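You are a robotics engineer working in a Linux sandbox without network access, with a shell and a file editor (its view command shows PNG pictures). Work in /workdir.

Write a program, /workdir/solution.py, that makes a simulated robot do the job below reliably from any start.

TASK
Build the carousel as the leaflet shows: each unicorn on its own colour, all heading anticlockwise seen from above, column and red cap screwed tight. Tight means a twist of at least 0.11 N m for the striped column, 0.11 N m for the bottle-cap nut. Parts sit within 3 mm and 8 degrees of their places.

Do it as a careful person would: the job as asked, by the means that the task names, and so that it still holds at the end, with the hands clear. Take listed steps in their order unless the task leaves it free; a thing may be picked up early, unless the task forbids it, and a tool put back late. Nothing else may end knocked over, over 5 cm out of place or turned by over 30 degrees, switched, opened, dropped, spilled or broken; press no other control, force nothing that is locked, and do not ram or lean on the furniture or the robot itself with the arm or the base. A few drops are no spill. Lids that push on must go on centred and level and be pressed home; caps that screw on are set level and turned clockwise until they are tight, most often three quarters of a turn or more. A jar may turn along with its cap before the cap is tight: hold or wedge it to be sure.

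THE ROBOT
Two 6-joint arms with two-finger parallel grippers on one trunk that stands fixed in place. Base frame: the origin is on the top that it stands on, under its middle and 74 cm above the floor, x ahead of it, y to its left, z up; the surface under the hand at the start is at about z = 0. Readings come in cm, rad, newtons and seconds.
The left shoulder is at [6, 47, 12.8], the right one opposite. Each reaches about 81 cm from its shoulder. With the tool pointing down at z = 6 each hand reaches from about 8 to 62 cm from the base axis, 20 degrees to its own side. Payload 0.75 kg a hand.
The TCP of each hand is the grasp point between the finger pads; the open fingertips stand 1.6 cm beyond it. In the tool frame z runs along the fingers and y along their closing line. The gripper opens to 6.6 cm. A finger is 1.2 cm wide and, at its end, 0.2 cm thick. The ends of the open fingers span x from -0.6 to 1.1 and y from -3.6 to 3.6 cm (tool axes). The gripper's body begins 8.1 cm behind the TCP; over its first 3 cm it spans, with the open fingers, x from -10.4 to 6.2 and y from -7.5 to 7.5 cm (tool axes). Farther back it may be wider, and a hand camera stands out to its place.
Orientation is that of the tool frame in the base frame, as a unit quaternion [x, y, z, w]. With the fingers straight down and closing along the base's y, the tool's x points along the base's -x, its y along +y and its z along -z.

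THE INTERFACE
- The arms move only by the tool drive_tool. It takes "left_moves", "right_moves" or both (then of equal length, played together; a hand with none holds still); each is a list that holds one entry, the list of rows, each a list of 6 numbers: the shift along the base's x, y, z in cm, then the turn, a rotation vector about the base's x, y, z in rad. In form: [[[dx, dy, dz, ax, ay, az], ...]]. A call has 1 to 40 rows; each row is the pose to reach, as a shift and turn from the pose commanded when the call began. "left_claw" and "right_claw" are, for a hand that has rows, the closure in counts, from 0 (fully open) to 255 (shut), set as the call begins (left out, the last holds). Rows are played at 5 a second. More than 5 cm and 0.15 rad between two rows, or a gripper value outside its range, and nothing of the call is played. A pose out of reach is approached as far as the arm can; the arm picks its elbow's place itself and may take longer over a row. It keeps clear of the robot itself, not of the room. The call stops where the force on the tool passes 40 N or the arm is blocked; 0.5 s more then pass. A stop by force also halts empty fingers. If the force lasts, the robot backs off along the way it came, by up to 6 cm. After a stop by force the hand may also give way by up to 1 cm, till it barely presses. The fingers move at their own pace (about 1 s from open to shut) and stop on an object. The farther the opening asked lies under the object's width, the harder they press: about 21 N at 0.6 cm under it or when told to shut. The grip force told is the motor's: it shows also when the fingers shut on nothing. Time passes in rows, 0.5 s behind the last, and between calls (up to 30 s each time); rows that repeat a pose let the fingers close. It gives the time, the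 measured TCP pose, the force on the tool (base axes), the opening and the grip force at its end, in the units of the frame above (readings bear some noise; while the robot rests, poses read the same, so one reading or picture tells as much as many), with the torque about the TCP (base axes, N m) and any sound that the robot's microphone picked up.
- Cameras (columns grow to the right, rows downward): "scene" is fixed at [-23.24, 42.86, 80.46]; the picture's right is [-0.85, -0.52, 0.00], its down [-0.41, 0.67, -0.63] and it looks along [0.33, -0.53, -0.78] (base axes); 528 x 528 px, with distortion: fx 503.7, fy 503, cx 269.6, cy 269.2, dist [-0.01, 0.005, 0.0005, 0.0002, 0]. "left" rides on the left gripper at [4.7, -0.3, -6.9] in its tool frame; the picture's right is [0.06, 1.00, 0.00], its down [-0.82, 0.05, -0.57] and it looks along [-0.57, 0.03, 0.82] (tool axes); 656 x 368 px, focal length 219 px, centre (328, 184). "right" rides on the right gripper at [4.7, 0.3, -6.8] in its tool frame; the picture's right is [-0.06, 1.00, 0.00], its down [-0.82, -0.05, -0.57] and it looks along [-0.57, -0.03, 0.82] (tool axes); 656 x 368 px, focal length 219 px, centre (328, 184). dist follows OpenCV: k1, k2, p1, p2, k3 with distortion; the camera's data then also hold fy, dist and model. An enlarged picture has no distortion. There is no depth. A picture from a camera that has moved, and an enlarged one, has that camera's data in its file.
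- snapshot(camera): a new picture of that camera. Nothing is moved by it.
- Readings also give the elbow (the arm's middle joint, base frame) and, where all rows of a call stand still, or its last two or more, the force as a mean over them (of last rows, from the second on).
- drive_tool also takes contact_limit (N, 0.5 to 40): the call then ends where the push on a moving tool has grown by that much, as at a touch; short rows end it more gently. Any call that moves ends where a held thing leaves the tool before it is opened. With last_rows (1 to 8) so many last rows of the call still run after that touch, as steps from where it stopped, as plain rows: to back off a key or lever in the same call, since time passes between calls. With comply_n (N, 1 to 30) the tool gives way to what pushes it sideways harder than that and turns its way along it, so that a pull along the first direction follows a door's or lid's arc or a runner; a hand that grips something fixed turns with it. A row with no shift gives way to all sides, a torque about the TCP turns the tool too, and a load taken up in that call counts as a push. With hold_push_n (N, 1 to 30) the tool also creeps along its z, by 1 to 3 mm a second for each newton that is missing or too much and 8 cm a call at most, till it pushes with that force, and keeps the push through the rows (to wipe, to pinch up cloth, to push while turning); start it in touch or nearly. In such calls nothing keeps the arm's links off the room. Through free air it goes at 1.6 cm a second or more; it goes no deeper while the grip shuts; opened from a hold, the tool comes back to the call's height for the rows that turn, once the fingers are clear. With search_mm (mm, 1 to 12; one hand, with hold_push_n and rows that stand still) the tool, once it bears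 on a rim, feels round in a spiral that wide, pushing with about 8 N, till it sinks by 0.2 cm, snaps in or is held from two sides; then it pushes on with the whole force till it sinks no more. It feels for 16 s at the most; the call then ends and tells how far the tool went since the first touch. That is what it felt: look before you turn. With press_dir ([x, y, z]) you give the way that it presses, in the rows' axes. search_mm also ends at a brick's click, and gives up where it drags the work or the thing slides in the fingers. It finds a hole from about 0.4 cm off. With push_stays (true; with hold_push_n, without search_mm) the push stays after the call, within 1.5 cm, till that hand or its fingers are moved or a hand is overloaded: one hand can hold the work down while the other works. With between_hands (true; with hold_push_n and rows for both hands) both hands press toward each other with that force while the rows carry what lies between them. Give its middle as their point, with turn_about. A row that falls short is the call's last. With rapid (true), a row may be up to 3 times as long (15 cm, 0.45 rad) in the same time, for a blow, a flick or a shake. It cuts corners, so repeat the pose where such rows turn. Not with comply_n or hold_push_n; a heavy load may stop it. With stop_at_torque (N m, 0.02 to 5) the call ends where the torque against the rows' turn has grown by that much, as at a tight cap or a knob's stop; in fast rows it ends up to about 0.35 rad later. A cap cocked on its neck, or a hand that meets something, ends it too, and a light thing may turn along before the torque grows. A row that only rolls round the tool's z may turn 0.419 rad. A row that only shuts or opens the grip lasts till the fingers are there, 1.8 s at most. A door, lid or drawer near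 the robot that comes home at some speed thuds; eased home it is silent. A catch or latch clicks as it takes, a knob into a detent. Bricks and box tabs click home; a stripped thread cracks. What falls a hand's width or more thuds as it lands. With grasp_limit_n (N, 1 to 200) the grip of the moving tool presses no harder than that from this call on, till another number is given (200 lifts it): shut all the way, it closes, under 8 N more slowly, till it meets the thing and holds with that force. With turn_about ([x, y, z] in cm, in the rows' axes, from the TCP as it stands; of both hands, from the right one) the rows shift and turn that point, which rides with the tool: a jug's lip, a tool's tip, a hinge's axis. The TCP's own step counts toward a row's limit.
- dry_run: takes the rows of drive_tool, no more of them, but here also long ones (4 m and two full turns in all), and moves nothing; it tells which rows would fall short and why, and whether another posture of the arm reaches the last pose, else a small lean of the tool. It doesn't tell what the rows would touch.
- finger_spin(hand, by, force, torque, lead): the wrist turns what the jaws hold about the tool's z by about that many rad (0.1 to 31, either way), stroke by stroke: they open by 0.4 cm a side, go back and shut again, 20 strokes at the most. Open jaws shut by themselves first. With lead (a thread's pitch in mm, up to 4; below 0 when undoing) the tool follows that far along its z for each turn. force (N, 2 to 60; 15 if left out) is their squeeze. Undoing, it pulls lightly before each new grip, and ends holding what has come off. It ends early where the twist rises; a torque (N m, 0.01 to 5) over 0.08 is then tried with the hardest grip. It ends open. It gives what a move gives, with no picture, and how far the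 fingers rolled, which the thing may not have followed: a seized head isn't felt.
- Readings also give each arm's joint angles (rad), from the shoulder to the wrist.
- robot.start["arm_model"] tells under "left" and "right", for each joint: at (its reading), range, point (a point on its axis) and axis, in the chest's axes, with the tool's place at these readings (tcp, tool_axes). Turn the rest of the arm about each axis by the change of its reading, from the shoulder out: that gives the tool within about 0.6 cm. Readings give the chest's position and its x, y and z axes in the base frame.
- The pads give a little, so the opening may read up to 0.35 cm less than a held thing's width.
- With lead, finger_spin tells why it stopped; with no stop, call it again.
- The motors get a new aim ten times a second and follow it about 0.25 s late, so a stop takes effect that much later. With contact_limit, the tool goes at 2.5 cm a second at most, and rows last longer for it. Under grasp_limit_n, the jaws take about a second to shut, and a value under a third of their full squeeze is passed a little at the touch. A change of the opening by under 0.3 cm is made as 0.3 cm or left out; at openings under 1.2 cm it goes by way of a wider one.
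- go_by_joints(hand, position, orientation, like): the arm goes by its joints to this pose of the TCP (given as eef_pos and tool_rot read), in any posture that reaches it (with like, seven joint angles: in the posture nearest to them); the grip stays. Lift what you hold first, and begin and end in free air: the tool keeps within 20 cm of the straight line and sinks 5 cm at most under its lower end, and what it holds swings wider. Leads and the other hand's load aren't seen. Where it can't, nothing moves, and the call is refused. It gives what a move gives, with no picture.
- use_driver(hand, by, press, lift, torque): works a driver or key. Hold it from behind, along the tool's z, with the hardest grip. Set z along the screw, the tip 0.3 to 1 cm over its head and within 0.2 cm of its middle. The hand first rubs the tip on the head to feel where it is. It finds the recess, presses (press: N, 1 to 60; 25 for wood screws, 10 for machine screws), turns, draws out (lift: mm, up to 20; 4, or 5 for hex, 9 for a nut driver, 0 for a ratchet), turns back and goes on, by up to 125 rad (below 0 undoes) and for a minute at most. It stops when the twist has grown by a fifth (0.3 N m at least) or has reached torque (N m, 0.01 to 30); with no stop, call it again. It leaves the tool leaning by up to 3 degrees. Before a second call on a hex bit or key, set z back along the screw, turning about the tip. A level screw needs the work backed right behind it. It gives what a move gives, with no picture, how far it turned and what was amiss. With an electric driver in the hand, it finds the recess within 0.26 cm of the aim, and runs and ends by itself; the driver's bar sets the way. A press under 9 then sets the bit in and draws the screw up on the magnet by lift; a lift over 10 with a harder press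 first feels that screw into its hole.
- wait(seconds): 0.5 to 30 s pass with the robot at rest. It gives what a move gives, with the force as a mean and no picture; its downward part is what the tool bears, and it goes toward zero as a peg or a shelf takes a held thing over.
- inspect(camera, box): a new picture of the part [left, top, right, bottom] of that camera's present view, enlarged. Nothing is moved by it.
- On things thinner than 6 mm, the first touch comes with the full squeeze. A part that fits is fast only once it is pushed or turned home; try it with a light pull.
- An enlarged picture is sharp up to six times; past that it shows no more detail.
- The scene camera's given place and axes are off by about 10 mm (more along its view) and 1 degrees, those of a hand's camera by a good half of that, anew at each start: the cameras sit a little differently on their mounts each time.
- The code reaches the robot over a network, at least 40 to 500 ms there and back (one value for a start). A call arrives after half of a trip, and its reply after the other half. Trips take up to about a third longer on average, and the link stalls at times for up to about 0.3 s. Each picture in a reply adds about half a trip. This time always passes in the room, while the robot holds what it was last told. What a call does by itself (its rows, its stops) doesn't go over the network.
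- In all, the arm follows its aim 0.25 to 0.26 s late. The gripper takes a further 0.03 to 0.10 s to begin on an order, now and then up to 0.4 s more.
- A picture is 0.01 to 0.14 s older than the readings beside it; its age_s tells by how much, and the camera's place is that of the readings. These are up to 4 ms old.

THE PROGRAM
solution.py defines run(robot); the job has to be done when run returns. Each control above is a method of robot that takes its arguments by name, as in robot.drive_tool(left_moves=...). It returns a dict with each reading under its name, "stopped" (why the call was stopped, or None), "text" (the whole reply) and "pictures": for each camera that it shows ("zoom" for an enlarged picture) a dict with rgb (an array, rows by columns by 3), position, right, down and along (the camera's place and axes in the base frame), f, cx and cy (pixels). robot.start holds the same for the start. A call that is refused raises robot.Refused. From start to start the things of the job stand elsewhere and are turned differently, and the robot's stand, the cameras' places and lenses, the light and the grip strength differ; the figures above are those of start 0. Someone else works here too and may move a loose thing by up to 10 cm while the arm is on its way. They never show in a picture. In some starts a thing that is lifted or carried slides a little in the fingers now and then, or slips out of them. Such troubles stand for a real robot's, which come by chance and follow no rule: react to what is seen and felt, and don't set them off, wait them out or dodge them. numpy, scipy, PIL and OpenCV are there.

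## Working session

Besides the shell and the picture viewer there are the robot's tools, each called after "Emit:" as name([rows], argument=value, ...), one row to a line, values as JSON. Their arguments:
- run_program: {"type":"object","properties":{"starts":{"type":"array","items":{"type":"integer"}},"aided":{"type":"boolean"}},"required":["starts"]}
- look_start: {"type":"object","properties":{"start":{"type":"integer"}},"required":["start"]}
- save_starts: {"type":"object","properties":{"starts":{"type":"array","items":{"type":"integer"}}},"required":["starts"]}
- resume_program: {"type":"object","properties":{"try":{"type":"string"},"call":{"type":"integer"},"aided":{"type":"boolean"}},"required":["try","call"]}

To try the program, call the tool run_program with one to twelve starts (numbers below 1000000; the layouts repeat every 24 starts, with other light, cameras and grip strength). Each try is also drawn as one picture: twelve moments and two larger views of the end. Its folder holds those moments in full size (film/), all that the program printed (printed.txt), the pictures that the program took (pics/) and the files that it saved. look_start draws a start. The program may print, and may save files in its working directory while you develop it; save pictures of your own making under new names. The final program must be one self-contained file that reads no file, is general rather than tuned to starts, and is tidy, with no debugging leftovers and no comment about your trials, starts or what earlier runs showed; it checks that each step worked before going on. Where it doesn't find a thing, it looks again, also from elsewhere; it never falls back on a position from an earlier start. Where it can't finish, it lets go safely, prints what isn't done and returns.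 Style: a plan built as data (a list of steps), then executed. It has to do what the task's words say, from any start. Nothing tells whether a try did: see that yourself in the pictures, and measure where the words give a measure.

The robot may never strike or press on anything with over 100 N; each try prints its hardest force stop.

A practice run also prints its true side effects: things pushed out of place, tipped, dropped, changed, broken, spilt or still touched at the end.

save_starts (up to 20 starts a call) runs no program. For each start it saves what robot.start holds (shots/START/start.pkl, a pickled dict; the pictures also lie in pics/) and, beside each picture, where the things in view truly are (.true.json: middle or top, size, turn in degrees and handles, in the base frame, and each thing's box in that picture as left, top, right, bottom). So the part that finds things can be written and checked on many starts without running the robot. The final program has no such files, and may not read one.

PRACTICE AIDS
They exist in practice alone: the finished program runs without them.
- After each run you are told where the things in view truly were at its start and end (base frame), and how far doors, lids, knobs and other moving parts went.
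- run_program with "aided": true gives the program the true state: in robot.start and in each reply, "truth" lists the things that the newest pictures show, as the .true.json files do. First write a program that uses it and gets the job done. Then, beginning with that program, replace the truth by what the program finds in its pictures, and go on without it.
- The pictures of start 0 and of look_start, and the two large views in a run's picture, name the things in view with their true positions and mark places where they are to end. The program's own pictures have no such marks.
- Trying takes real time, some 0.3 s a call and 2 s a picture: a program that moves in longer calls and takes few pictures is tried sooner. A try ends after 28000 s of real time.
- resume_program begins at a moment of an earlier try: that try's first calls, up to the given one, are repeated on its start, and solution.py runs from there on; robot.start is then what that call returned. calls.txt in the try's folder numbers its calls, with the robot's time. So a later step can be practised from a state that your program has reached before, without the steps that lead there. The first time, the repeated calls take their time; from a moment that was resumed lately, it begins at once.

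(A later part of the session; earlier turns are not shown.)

Emit:
run_program(starts=[215,216,217,218,219,220,221,222,223,224,225,226], aided=true)

```text
start 215: the program ran to its end; ended at 1445 s after 657 calls; force stops 0; side effects: none; picture: runs/092_start215/film.png
truly, at the start (base frame, cm): carousel base middle [16.5, 0.6, 3.8], turned 100.0 degrees; wooden spacer middle [29.3, -16.3, 1.3], turned -145.0 degrees; carousel deck middle [29.4, 25.8, 1.6], turned 4.0 degrees; pink carousel unicorn middle [20.3, -24.4, 4.2], turned 89.0 degrees; yellow carousel unicorn middle [26.3, -24.5, 4.2], turned 89.0 degrees; green carousel unicorn middle [14.3, -24.3, 4.2], turned 89.0 degrees; blue carousel unicorn middle [20.5, -15.4, 4.2], turned 89.0 degrees; purple carousel unicorn middle [14.5, -15.3, 4.2], turned 89.0 degrees; striped canopy middle [7.0, 27.1, 3.0], turned -87.0 degrees; striped column middle [6.4, -15.1, 6.8], turned -91.0 degrees; bottle-cap nut middle [20.0, -33.6, 0.7], turned 83.0 degrees; rider board middle [15.8, -19.8, 1.1], turned 89.0 degrees; canopy board middle [15.8, 27.6, 0.3], turned 93.0 degrees
truly, at the end (base frame, cm): carousel base middle [16.4, 0.3, 3.8], turned 15.0 degrees; wooden spacer middle [16.4, 0.3, 3.7], turned -165.0 degrees; carousel deck middle [16.6, 0.2, 5.4], turned 3.0 degrees; pink carousel unicorn middle [16.8, -5.6, 8.3], turned 3.0 degrees; yellow carousel unicorn middle [22.1, -1.3, 8.3], turned 75.0 degrees; green carousel unicorn middle [19.3, 4.8, 8.3], turned 147.0 degrees; blue carousel unicorn middle [13.0, 4.6, 8.3], turned -141.0 degrees; purple carousel unicorn middle [11.3, -1.8, 8.3], turned -69.0 degrees; striped canopy middle [16.4, 0.2, 15.6], turned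 169.0 degrees; striped column middle [16.4, 0.3, 12.7], turned -175.0 degrees; bottle-cap nut middle [16.4, 0.3, 18.7], turned 180.0 degrees; canopy board middle [15.8, 27.6, 0.3], turned 94.0 degrees; rider board middle [15.6, -20.5, 1.1], turned 89.0 degrees; carousel leaflet middle [-16.1, 9.8, 13.3], turned 89.0 degrees
1445 c657 s23 The carousel is built.
1445 c657 s23 wall 2535 peak MB 171

start 216: the program ran to its end; ended at 1498 s after 632 calls; force stops 0; side effects: none; picture: runs/092_start216/film.png
truly, at the start (base frame, cm): carousel base middle [17.3, -3.3, 3.8], turned 42.0 degrees; wooden spacer middle [-1.3, 25.5, 1.2], turned 87.0 degrees; carousel deck middle [4.5, -29.4, 1.6], turned 94.0 degrees; pink carousel unicorn middle [8.5, 24.2, 4.2], turned -95.0 degrees; yellow carousel unicorn middle [2.5, 24.7, 4.2], turned -95.0 degrees; green carousel unicorn middle [14.5, 23.7, 4.2], turned -95.0 degrees; blue carousel unicorn middle [7.8, 15.2, 4.2], turned -95.0 degrees; purple carousel unicorn middle [13.7, 14.8, 4.2], turned -95.0 degrees; striped canopy middle [21.7, -31.0, 3.0], turned -88.0 degrees; striped column middle [21.8, 14.1, 6.8], turned 85.0 degrees; bottle-cap nut middle [21.6, 26.8, 1.3], turned 143.0 degrees; carousel leaflet middle [46.6, -3.6, 13.3], turned -101.0 degrees; rider board middle [12.7, 19.4, 1.1], turned -95.0 degrees; canopy board middle [12.0, -25.9, 0.3], turned -91.0 degrees
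truly, at the end (base frame, cm): carousel base middle [17.0, -3.7, 3.8], turned 22.0 degrees; carousel deck middle [17.1, -3.7, 5.4], turned -4.0 degrees; pink carousel unicorn middle [16.6, -9.0, 8.3], turned -4.0 degrees; yellow carousel unicorn middle [22.0, -5.7, 8.3], turned 68.0 degrees; green carousel unicorn middle [20.6, 0.6, 8.3], turned 141.0 degrees; blue carousel unicorn middle [14.1, 0.8, 8.3], turned -148.0 degrees; purple carousel unicorn middle [11.8, -5.0, 8.3], turned -76.0 degrees; striped canopy middle [17.0, -3.7, 15.6], turned -100.0 degrees; striped column middle [17.0, -3.7, 12.7], turned 53.0 degrees; bottle-cap nut middle [17.0, -3.7, 18.7], turned -65.0 degrees; canopy board middle [12.0, -25.9, 0.3], turned -91.0 degrees; rider board middle [12.7, 19.5, 1.1], turned -94.0 degrees; carousel leaflet middle [46.6, -3.6, 13.3], turned -101.0 degrees
1497 c632 s23 The carousel is built.
1497 c632 s23 wall 2529 peak MB 169

start 217: the program ran to its end; ended at 1424 s after 656 calls; force stops 0; side effects: none; picture: runs/092_start217/film.png
truly, at the start (base frame, cm): carousel base middle [16.7, 3.3, 3.8], turned -73.0 degrees; wooden spacer middle [-2.0, 27.8, 1.3], turned -107.0 degrees; carousel deck middle [2.0, -22.7, 1.6], turned -170.0 degrees; pink carousel unicorn middle [7.2, 28.4, 4.2], turned -92.0 degrees; yellow carousel unicorn middle [1.2, 28.6, 4.2], turned -92.0 degrees; green carousel unicorn middle [13.2, 28.3, 4.2], turned -92.0 degrees; blue carousel unicorn middle [6.9, 19.4, 4.2], turned -92.0 degrees; purple carousel unicorn middle [12.9, 19.3, 4.2], turned -92.0 degrees; striped canopy middle [22.5, -19.4, 3.0], turned 90.0 degrees; striped column middle [21.0, 19.0, 6.8], turned 88.0 degrees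; bottle-cap nut middle [19.6, 38.1, 0.7], turned 113.0 degrees; coin chute middle [33.0, -64.5, 4.6], turned 180.0 degrees; rider board middle [11.6, 23.8, 1.1], turned -92.0 degrees; canopy board middle [13.7, -19.4, 0.3], turned -90.0 degrees; sorter base middle [31.5, -86.0, 5.1], turned -90.0 degrees; carousel leaflet middle [44.9, 3.5, 13.3], turned -81.0 degrees
truly, at the end (base frame, cm): carousel base middle [16.9, 3.6, 3.8], turned 122.0 degrees; carousel deck middle [16.8, 3.4, 5.4], turned -60.0 degrees; pink carousel unicorn middle [12.2, 0.8, 8.3], turned -60.0 degrees; yellow carousel unicorn middle [18.0, -1.9, 8.3], turned 12.0 degrees; green carousel unicorn middle [22.6, 2.9, 8.3], turned 84.0 degrees; blue carousel unicorn middle [19.1, 8.6, 8.3], turned 156.0 degrees; purple carousel unicorn middle [12.6, 7.3, 8.3], turned -132.0 degrees; striped canopy middle [16.8, 3.6, 15.6], turned -29.0 degrees; striped column middle [16.9, 3.6, 12.7], turned -75.0 degrees; bottle-cap nut middle [16.9, 3.6, 18.7], turned -65.0 degrees; rider board middle [11.6, 24.5, 1.1], turned -92.0 degrees; canopy board middle [13.7, -19.4, 0.3], turned -90.0 degrees; carousel leaflet middle [44.9, 3.5, 13.3], turned -81.0 degrees; coin chute middle [33.0, -64.5, 4.6], turned 180.0 degrees
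1424 c656 s23 The carousel is built.
1424 c656 s23 wall 2608 peak MB 171

start 218: the program ran to its end; ended at 1362 s after 636 calls; force stops 0; side effects: none; picture: runs/092_start218/film.png
truly, at the start (base frame, cm): carousel base middle [19.3, 0.0, 3.8], turned -85.0 degrees; wooden spacer middle [-1.8, 22.2, 1.1], turned -110.0 degrees; carousel deck middle [3.9, -25.3, 1.6], turned -70.0 degrees; pink carousel unicorn middle [8.5, 25.7, 4.2], turned -90.0 degrees; yellow carousel unicorn middle [2.5, 25.7, 4.2], turned -90.0 degrees; green carousel unicorn middle [14.5, 25.6, 4.2], turned -90.0 degrees; blue carousel unicorn middle [8.5, 16.7, 4.2], turned -90.0 degrees; purple carousel unicorn middle [14.5, 16.6, 4.2], turned -90.0 degrees; striped canopy middle [22.8, -35.4, 2.9], turned 1.0 degrees; striped column middle [22.6, 16.6, 6.8], turned 90.0 degrees; bottle-cap nut middle [8.3, 33.7, 0.7], turned 132.0 degrees; carousel leaflet middle [43.2, 4.4, 13.3], turned -96.0 degrees; rider board middle [13.1, 21.2, 1.1], turned -90.0 degrees; canopy board middle [12.7, -25.3, 0.3], turned -90.0 degrees
truly, at the end (base frame, cm): carousel base middle [19.4, 0.3, 3.8], turned -106.0 degrees; carousel deck middle [19.5, 0.2, 5.4], turned -8.0 degrees; pink carousel unicorn middle [18.6, -5.6, 8.3], turned -8.0 degrees; yellow carousel unicorn middle [24.2, -2.1, 8.3], turned 64.0 degrees; green carousel unicorn middle [23.4, 4.4, 8.3], turned 136.0 degrees; blue carousel unicorn middle [16.6, 5.3, 8.3], turned -152.0 degrees; purple carousel unicorn middle [13.9, -0.8, 8.3], turned -80.0 degrees; striped canopy middle [19.4, 0.3, 15.6], turned -15.0 degrees; striped column middle [19.4, 0.3, 12.7], turned 54.0 degrees; bottle-cap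 nut middle [19.4, 0.3, 18.7], turned 65.0 degrees; canopy board middle [12.7, -25.3, 0.3], turned -90.0 degrees; rider board middle [13.2, 21.7, 1.1], turned -91.0 degrees; carousel leaflet middle [43.2, 4.4, 13.3], turned -96.0 degrees
1362 c636 s23 The carousel is built.
1362 c636 s23 wall 2414 peak MB 170

start 219: the program ran to its end; ended at 1438 s after 656 calls; force stops 0; side effects: none; picture: runs/092_start219/film.png
truly, at the start (base frame, cm): carousel base middle [15.6, -1.5, 3.8], turned 178.0 degrees; wooden spacer middle [2.9, 18.3, 1.3], turned -169.0 degrees; carousel deck middle [5.3, -20.1, 1.6], turned 93.0 degrees; pink carousel unicorn middle [7.9, 24.0, 4.2], turned -90.0 degrees; yellow carousel unicorn middle [1.9, 24.0, 4.2], turned -90.0 degrees; green carousel unicorn middle [13.9, 24.0, 4.2], turned -90.0 degrees; blue carousel unicorn middle [7.9, 15.0, 4.2], turned -90.0 degrees; purple carousel unicorn middle [13.9, 15.0, 4.2], turned -90.0 degrees; striped canopy middle [22.0, -18.9, 3.0], turned 92.0 degrees; striped column middle [22.0, 15.0, 6.8], turned 90.0 degrees; bottle-cap nut middle [23.5, 33.0, 0.7], turned -133.0 degrees; carousel leaflet middle [46.7, -2.3, 13.3], turned -102.0 degrees; canopy board middle [13.7, -23.9, 0.3], turned -86.0 degrees; rider board middle [12.5, 19.5, 1.1], turned -90.0 degrees
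truly, at the end (base frame, cm): carousel base middle [15.5, -1.7, 3.8], turned 157.0 degrees; carousel deck middle [15.5, -1.7, 5.4], turned -110.0 degrees; pink carousel unicorn middle [10.6, 0.2, 8.3], turned -110.0 degrees; yellow carousel unicorn middle [12.0, -6.2, 8.3], turned -38.0 degrees; green carousel unicorn middle [18.5, -6.1, 8.3], turned 34.0 degrees; blue carousel unicorn middle [20.7, -0.2, 8.3], turned 106.0 degrees; purple carousel unicorn middle [15.8, 4.0, 8.3], turned 178.0 degrees; striped canopy middle [15.5, -1.7, 15.6], turned 128.0 degrees; striped column middle [15.5, -1.7, 12.7], turned 69.0 degrees; bottle-cap nut middle [15.5, -1.7, 18.7], turned 104.0 degrees; canopy board middle [13.7, -23.9, 0.3], turned -86.0 degrees; rider board middle [12.5, 19.5, 1.1], turned -90.0 degrees; carousel leaflet middle [46.7, -2.3, 13.3], turned -102.0 degrees
1438 c656 s23 The carousel is built.
1438 c656 s23 wall 2448 peak MB 171

start 220: the program ran to its end; ended at 1654 s after 703 calls; force stops 0; side effects: none; picture: runs/092_start220/film.png
truly, at the start (base frame, cm): carousel base middle [20.1, -2.1, 3.8], turned -14.0 degrees; wooden spacer middle [-1.2, 17.8, 1.3], turned 104.0 degrees; carousel deck middle [5.7, -22.0, 1.6], turned 7.0 degrees; pink carousel unicorn middle [7.4, 24.4, 4.2], turned -94.0 degrees; yellow carousel unicorn middle [1.4, 24.8, 4.2], turned -94.0 degrees; green carousel unicorn middle [13.4, 24.0, 4.2], turned -94.0 degrees; blue carousel unicorn middle [6.9, 15.4, 4.2], turned -94.0 degrees; purple carousel unicorn middle [12.8, 15.0, 4.2], turned -94.0 degrees; striped canopy middle [23.5, -25.8, 3.0], turned 90.0 degrees; striped column middle [20.9, 14.5, 6.8], turned 86.0 degrees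; bottle-cap nut middle [10.6, 32.6, 0.7], turned 14.0 degrees; carousel leaflet middle [44.1, -7.5, 13.3], turned -87.0 degrees; rider board middle [11.7, 19.6, 1.1], turned -94.0 degrees; canopy board middle [14.7, -25.8, 0.3], turned -90.0 degrees
truly, at the end (base frame, cm): carousel base middle [19.8, -2.4, 3.8], turned -138.0 degrees; carousel deck middle [19.7, -2.4, 5.4], turned 176.0 degrees; pink carousel unicorn middle [20.2, 3.5, 8.3], turned 176.0 degrees; yellow carousel unicorn middle [14.4, -0.2, 8.3], turned -112.0 degrees; green carousel unicorn middle [16.2, -6.6, 8.3], turned -40.0 degrees; blue carousel unicorn middle [22.6, -6.9, 8.3], turned 32.0 degrees; purple carousel unicorn middle [25.0, -1.1, 8.3], turned 104.0 degrees; striped canopy middle [19.8, -2.4, 15.6], turned -41.0 degrees; striped column middle [19.8, -2.4, 12.7], turned -41.0 degrees; bottle-cap nut middle [19.8, -2.4, 18.7], turned 148.0 degrees; canopy board middle [14.7, -25.8, 0.3], turned -90.0 degrees; rider board middle [11.7, 19.8, 1.1], turned -93.0 degrees; carousel leaflet middle [44.1, -7.5, 13.3], turned -87.0 degrees
1653 c703 s23 The carousel is built.
1653 c703 s23 wall 2827 peak MB 171

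start 221: the program ran to its end; ended at 1442 s after 636 calls; force stops 0; side effects: none; picture: runs/092_start221/film.png
truly, at the start (base frame, cm): carousel base middle [20.3, -2.3, 3.8], turned -42.0 degrees; wooden spacer middle [17.1, 22.8, 1.3], turned -81.0 degrees; carousel deck middle [4.9, -23.8, 1.6], turned 95.0 degrees; pink carousel unicorn middle [7.9, 24.0, 4.2], turned -90.0 degrees; yellow carousel unicorn middle [1.9, 24.0, 4.2], turned -90.0 degrees; green carousel unicorn middle [13.9, 24.0, 4.2], turned -90.0 degrees; blue carousel unicorn middle [7.9, 15.0, 4.2], turned -90.0 degrees; purple carousel unicorn middle [13.9, 15.0, 4.2], turned -90.0 degrees; striped canopy middle [22.2, -27.0, 3.0], turned 89.0 degrees; striped column middle [22.0, 15.0, 6.8], turned 90.0 degrees; bottle-cap nut middle [19.3, 27.7, 1.3], turned 122.0 degrees; carousel leaflet middle [45.5, -6.5, 13.3], turned -96.0 degrees; rider board middle [12.5, 19.5, 1.1], turned -90.0 degrees; canopy board middle [13.4, -26.9, 0.3], turned -91.0 degrees
truly, at the end (base frame, cm): carousel base middle [20.2, -2.4, 3.8], turned 78.0 degrees; carousel deck middle [20.2, -2.3, 5.4], turned 137.0 degrees; pink carousel unicorn middle [23.8, 1.6, 8.3], turned 137.0 degrees; yellow carousel unicorn middle [17.4, 2.8, 8.3], turned -151.0 degrees; green carousel unicorn middle [14.7, -3.5, 8.3], turned -79.0 degrees; blue carousel unicorn middle [19.6, -7.7, 8.3], turned -7.0 degrees; purple carousel unicorn middle [25.5, -4.8, 8.3], turned 65.0 degrees; striped canopy middle [20.2, -2.4, 15.6], turned -159.0 degrees; striped column middle [20.2, -2.4, 12.7], turned -151.0 degrees; bottle-cap nut middle [20.2, -2.4, 18.7], turned 91.0 degrees; canopy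 board middle [13.4, -26.9, 0.3], turned -91.0 degrees; rider board middle [12.3, 19.9, 1.1], turned -90.0 degrees; carousel leaflet middle [45.5, -6.5, 13.3], turned -96.0 degrees
1442 c636 s23 The carousel is built.
1442 c636 s23 wall 2609 peak MB 171

start 222: the program ran to its end; ended at 1471 s after 638 calls; force stops 0; side effects: none; picture: runs/092_start222/film.png
truly, at the start (base frame, cm): carousel base middle [19.0, -2.5, 3.8], turned 27.0 degrees; wooden spacer middle [19.1, 20.7, 1.3], turned 77.0 degrees; carousel deck middle [3.0, -27.2, 1.6], turned -63.0 degrees; pink carousel unicorn middle [8.0, 25.4, 4.2], turned -91.0 degrees; yellow carousel unicorn middle [2.0, 25.5, 4.2], turned -91.0 degrees; green carousel unicorn middle [14.0, 25.4, 4.2], turned -91.0 degrees; blue carousel unicorn middle [7.9, 16.4, 4.2], turned -91.0 degrees; purple carousel unicorn middle [13.9, 16.4, 4.2], turned -91.0 degrees; striped canopy middle [20.5, -24.9, 3.0], turned 97.0 degrees; striped column middle [22.0, 16.2, 6.8], turned 89.0 degrees; bottle-cap nut middle [16.6, 33.9, 0.7], turned 158.0 degrees; carousel leaflet middle [43.9, -3.4, 13.3], turned -94.0 degrees; rider board middle [12.6, 20.9, 1.1], turned -91.0 degrees; canopy board middle [11.7, -26.0, 0.3], turned -83.0 degrees
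truly, at the end (base frame, cm): carousel base middle [18.7, -2.6, 3.8], turned 19.0 degrees; carousel deck middle [18.6, -2.7, 5.4], turned -143.0 degrees; pink carousel unicorn middle [15.2, 2.0, 8.3], turned -143.0 degrees; yellow carousel unicorn middle [13.1, -4.5, 8.3], turned -71.0 degrees; green carousel unicorn middle [18.7, -8.3, 8.3], turned 1.0 degrees; blue carousel unicorn middle [24.2, -4.4, 8.3], turned 73.0 degrees; purple carousel unicorn middle [21.9, 1.9, 8.3], turned 145.0 degrees; striped canopy middle [18.7, -2.6, 15.6], turned 112.0 degrees; striped column middle [18.7, -2.6, 12.7], turned 81.0 degrees; bottle-cap nut middle [18.7, -2.6, 18.7], turned -34.0 degrees; canopy board middle [11.7, -26.0, 0.3], turned -83.0 degrees; rider board middle [12.6, 21.4, 1.1], turned -91.0 degrees; carousel leaflet middle [43.9, -3.4, 13.3], turned -94.0 degrees
1471 c638 s23 The carousel is built.
1471 c638 s23 wall 2504 peak MB 171

start 223: the program ran to its end; ended at 1556 s after 692 calls; force stops 0; side effects: none; picture: runs/092_start223/film.png
truly, at the start (base frame, cm): carousel base middle [17.4, 0.5, 3.8], turned -73.0 degrees; wooden spacer middle [-0.6, 30.2, 1.2], turned -173.0 degrees; carousel deck middle [2.6, -29.7, 1.5], turned 34.0 degrees; pink carousel unicorn middle [9.4, 28.1, 4.2], turned -88.0 degrees; yellow carousel unicorn middle [3.4, 27.9, 4.2], turned -88.0 degrees; green carousel unicorn middle [15.4, 28.4, 4.2], turned -88.0 degrees; blue carousel unicorn middle [9.7, 19.1, 4.2], turned -88.0 degrees; purple carousel unicorn middle [15.7, 19.4, 4.2], turned -88.0 degrees; striped canopy middle [22.3, -20.5, 3.0], turned 90.0 degrees; striped column middle [23.8, 19.7, 6.8], turned 92.0 degrees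; bottle-cap nut middle [22.1, 38.7, 0.7], turned 76.0 degrees; carousel leaflet middle [45.3, 3.4, 13.3], turned -78.0 degrees; canopy board middle [13.5, -20.5, 0.3], turned -90.0 degrees; rider board middle [14.1, 23.8, 1.1], turned -88.0 degrees
truly, at the end (base frame, cm): carousel base middle [17.4, 0.3, 3.8], turned -157.0 degrees; carousel deck middle [17.3, 0.2, 5.4], turned -124.0 degrees; pink carousel unicorn middle [12.8, 3.4, 8.3], turned -124.0 degrees; yellow carousel unicorn middle [12.9, -3.2, 8.3], turned -52.0 degrees; green carousel unicorn middle [19.2, -4.8, 8.3], turned 20.0 degrees; blue carousel unicorn middle [22.9, 0.4, 8.3], turned 91.0 degrees; purple carousel unicorn middle [19.0, 5.8, 8.3], turned 164.0 degrees; striped canopy middle [17.3, 0.4, 15.6], turned 50.0 degrees; striped column middle [17.4, 0.3, 12.7], turned 8.0 degrees; bottle-cap nut middle [17.4, 0.3, 18.7], turned 161.0 degrees; rider board middle [13.9, 24.6, 1.1], turned -88.0 degrees; canopy board middle [13.5, -20.5, 0.3], turned -90.0 degrees; carousel leaflet middle [45.3, 3.4, 13.3], turned -78.0 degrees; coin chute middle [33.0, -64.5, 4.6], turned 180.0 degrees
1556 c692 s23 The carousel is built.
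1556 c692 s23 wall 2698 peak MB 170

start 224: the program ran to its end; ended at 1497 s after 674 calls; force stops 0; side effects: none; picture: runs/092_start224/film.png
truly, at the start (base frame, cm): carousel base middle [17.2, -5.9, 3.8], turned -168.0 degrees; wooden spacer middle [0.3, 12.9, 1.3], turned 92.0 degrees; carousel deck middle [0.9, -29.8, 1.6], turned 51.0 degrees; pink carousel unicorn middle [9.3, 23.7, 4.2], turned -89.0 degrees; yellow carousel unicorn middle [3.3, 23.6, 4.2], turned -89.0 degrees; green carousel unicorn middle [15.3, 23.8, 4.2], turned -89.0 degrees; blue carousel unicorn middle [9.4, 14.7, 4.2], turned -89.0 degrees; purple carousel unicorn middle [15.4, 14.8, 4.2], turned -89.0 degrees; striped canopy middle [25.4, -35.1, 2.8], turned -23.0 degrees; striped column middle [23.5, 14.9, 6.8], turned 91.0 degrees; bottle-cap nut middle [23.6, 28.2, 1.3], turned 48.0 degrees; carousel leaflet middle [43.1, 2.2, 13.3], turned -87.0 degrees; canopy board middle [13.5, -25.5, 0.3], turned -90.0 degrees; rider board middle [14.0, 19.3, 1.1], turned -89.0 degrees
truly, at the end (base frame, cm): carousel base middle [16.7, -5.8, 3.8], turned 15.0 degrees; carousel deck middle [16.8, -5.8, 5.4], turned 6.0 degrees; pink carousel unicorn middle [17.2, -11.6, 8.3], turned 6.0 degrees; yellow carousel unicorn middle [22.1, -7.0, 8.3], turned 78.0 degrees; green carousel unicorn middle [19.4, -1.2, 8.3], turned 150.0 degrees; blue carousel unicorn middle [12.8, -1.5, 8.3], turned -138.0 degrees; purple carousel unicorn middle [11.3, -8.2, 8.3], turned -66.0 degrees; striped canopy middle [16.7, -5.8, 15.6], turned -120.0 degrees; striped column middle [16.7, -5.8, 12.7], turned -71.0 degrees; bottle-cap nut middle [16.7, -5.8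, 18.7], turned 168.0 degrees; canopy board middle [13.5, -25.5, 0.3], turned -90.0 degrees; rider board middle [13.8, 20.0, 1.1], turned -89.0 degrees; carousel leaflet middle [43.1, 2.2, 13.3], turned -87.0 degrees
1497 c674 s23 The carousel is built.
1497 c674 s23 wall 2754 peak MB 170

start 225: the program ran to its end; ended at 1792 s after 685 calls; force stops 0; side effects: none; picture: runs/092_start225/film.png
truly, at the start (base frame, cm): carousel base middle [19.6, -3.3, 3.8], turned 141.0 degrees; wooden spacer middle [0.8, 18.1, 1.3], turned 0.0 degrees; carousel deck middle [1.9, -27.8, 1.6], turned -17.0 degrees; pink carousel unicorn middle [9.5, 23.5, 4.2], turned -91.0 degrees; yellow carousel unicorn middle [3.5, 23.6, 4.2], turned -91.0 degrees; green carousel unicorn middle [15.5, 23.4, 4.2], turned -91.0 degrees; blue carousel unicorn middle [9.3, 14.5, 4.2], turned -91.0 degrees; purple carousel unicorn middle [15.3, 14.4, 4.2], turned -91.0 degrees; striped canopy middle [21.5, -29.4, 3.0], turned 83.0 degrees; striped column middle [23.4, 14.2, 6.8], turned 89.0 degrees; bottle-cap nut middle [16.4, 29.4, 0.7], turned 91.0 degrees; carousel leaflet middle [46.5, 2.8, 13.3], turned -103.0 degrees; canopy board middle [12.7, -28.4, 0.3], turned -97.0 degrees; rider board middle [14.0, 18.9, 1.1], turned -91.0 degrees
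truly, at the end (base frame, cm): carousel base middle [19.6, -3.0, 3.8], turned -23.0 degrees; carousel deck middle [19.5, -2.9, 5.4], turned 122.0 degrees; pink carousel unicorn middle [24.3, 0.0, 8.3], turned 122.0 degrees; yellow carousel unicorn middle [18.2, 2.4, 8.3], turned -166.0 degrees; green carousel unicorn middle [14.1, -2.6, 8.3], turned -94.0 degrees; blue carousel unicorn middle [17.4, -8.4, 8.3], turned -22.0 degrees; purple carousel unicorn middle [23.9, -6.6, 8.3], turned 50.0 degrees; striped canopy middle [19.7, -3.0, 15.6], turned -45.0 degrees; striped column middle [19.6, -3.0, 12.7], turned -88.0 degrees; bottle-cap nut middle [19.6, -3.0, 18.7], turned 24.0 degrees; canopy board middle [12.7, -28.4, 0.3], turned -97.0 degrees; rider board middle [14.0, 19.3, 1.1], turned -91.0 degrees; carousel leaflet middle [46.5, 2.8, 13.3], turned -103.0 degrees
1792 c685 s23 The carousel is built.
1792 c685 s23 wall 2840 peak MB 169

start 226: the program ran to its end; ended at 1529 s after 703 calls; force stops 0; side effects: none; picture: runs/092_start226/film.png
truly, at the start (base frame, cm): carousel base middle [21.3, -2.6, 3.8], turned -180.0 degrees; wooden spacer middle [20.7, 15.2, 1.1], turned -144.0 degrees; carousel deck middle [2.7, -30.0, 1.5], turned -84.0 degrees; pink carousel unicorn middle [7.9, 29.0, 4.2], turned -90.0 degrees; yellow carousel unicorn middle [1.9, 29.0, 4.2], turned -90.0 degrees; green carousel unicorn middle [13.9, 29.0, 4.2], turned -90.0 degrees; blue carousel unicorn middle [7.9, 20.0, 4.2], turned -90.0 degrees; purple carousel unicorn middle [13.9, 20.0, 4.2], turned -90.0 degrees; striped canopy middle [22.3, -20.5, 3.0], turned 90.0 degrees; striped column middle [22.0, 20.0, 6.8], turned 90.0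 degrees; bottle-cap nut middle [19.6, 37.0, 0.7], turned 4.0 degrees; carousel leaflet middle [43.6, 12.8, 13.3], turned -89.0 degrees; rider board middle [12.5, 24.5, 1.1], turned -90.0 degrees; canopy board middle [13.5, -20.5, 0.3], turned -90.0 degrees
truly, at the end (base frame, cm): carousel base middle [21.0, -2.1, 3.8], turned -2.0 degrees; carousel deck middle [21.0, -2.0, 5.4], turned 129.0 degrees; pink carousel unicorn middle [25.6, 1.6, 8.3], turned 129.0 degrees; yellow carousel unicorn middle [19.0, 3.2, 8.3], turned -159.0 degrees; green carousel unicorn middle [15.4, -2.3, 8.3], turned -85.0 degrees; blue carousel unicorn middle [19.5, -7.7, 8.3], turned -15.0 degrees; purple carousel unicorn middle [25.9, -5.3, 8.3], turned 57.0 degrees; striped canopy middle [21.0, -2.2, 15.6], turned -75.0 degrees; striped column middle [21.0, -2.1, 12.7], turned -92.0 degrees; bottle-cap nut middle [21.0, -2.1, 18.7], turned -172.0 degrees; rider board middle [12.5, 25.0, 1.1], turned -90.0 degrees; canopy board middle [13.5, -20.5, 0.3], turned -90.0 degrees; carousel leaflet middle [43.6, 12.8, 13.3], turned -89.0 degrees
1529 c703 s23 The carousel is built.
1529 c703 s23 wall 2629 peak MB 170
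```

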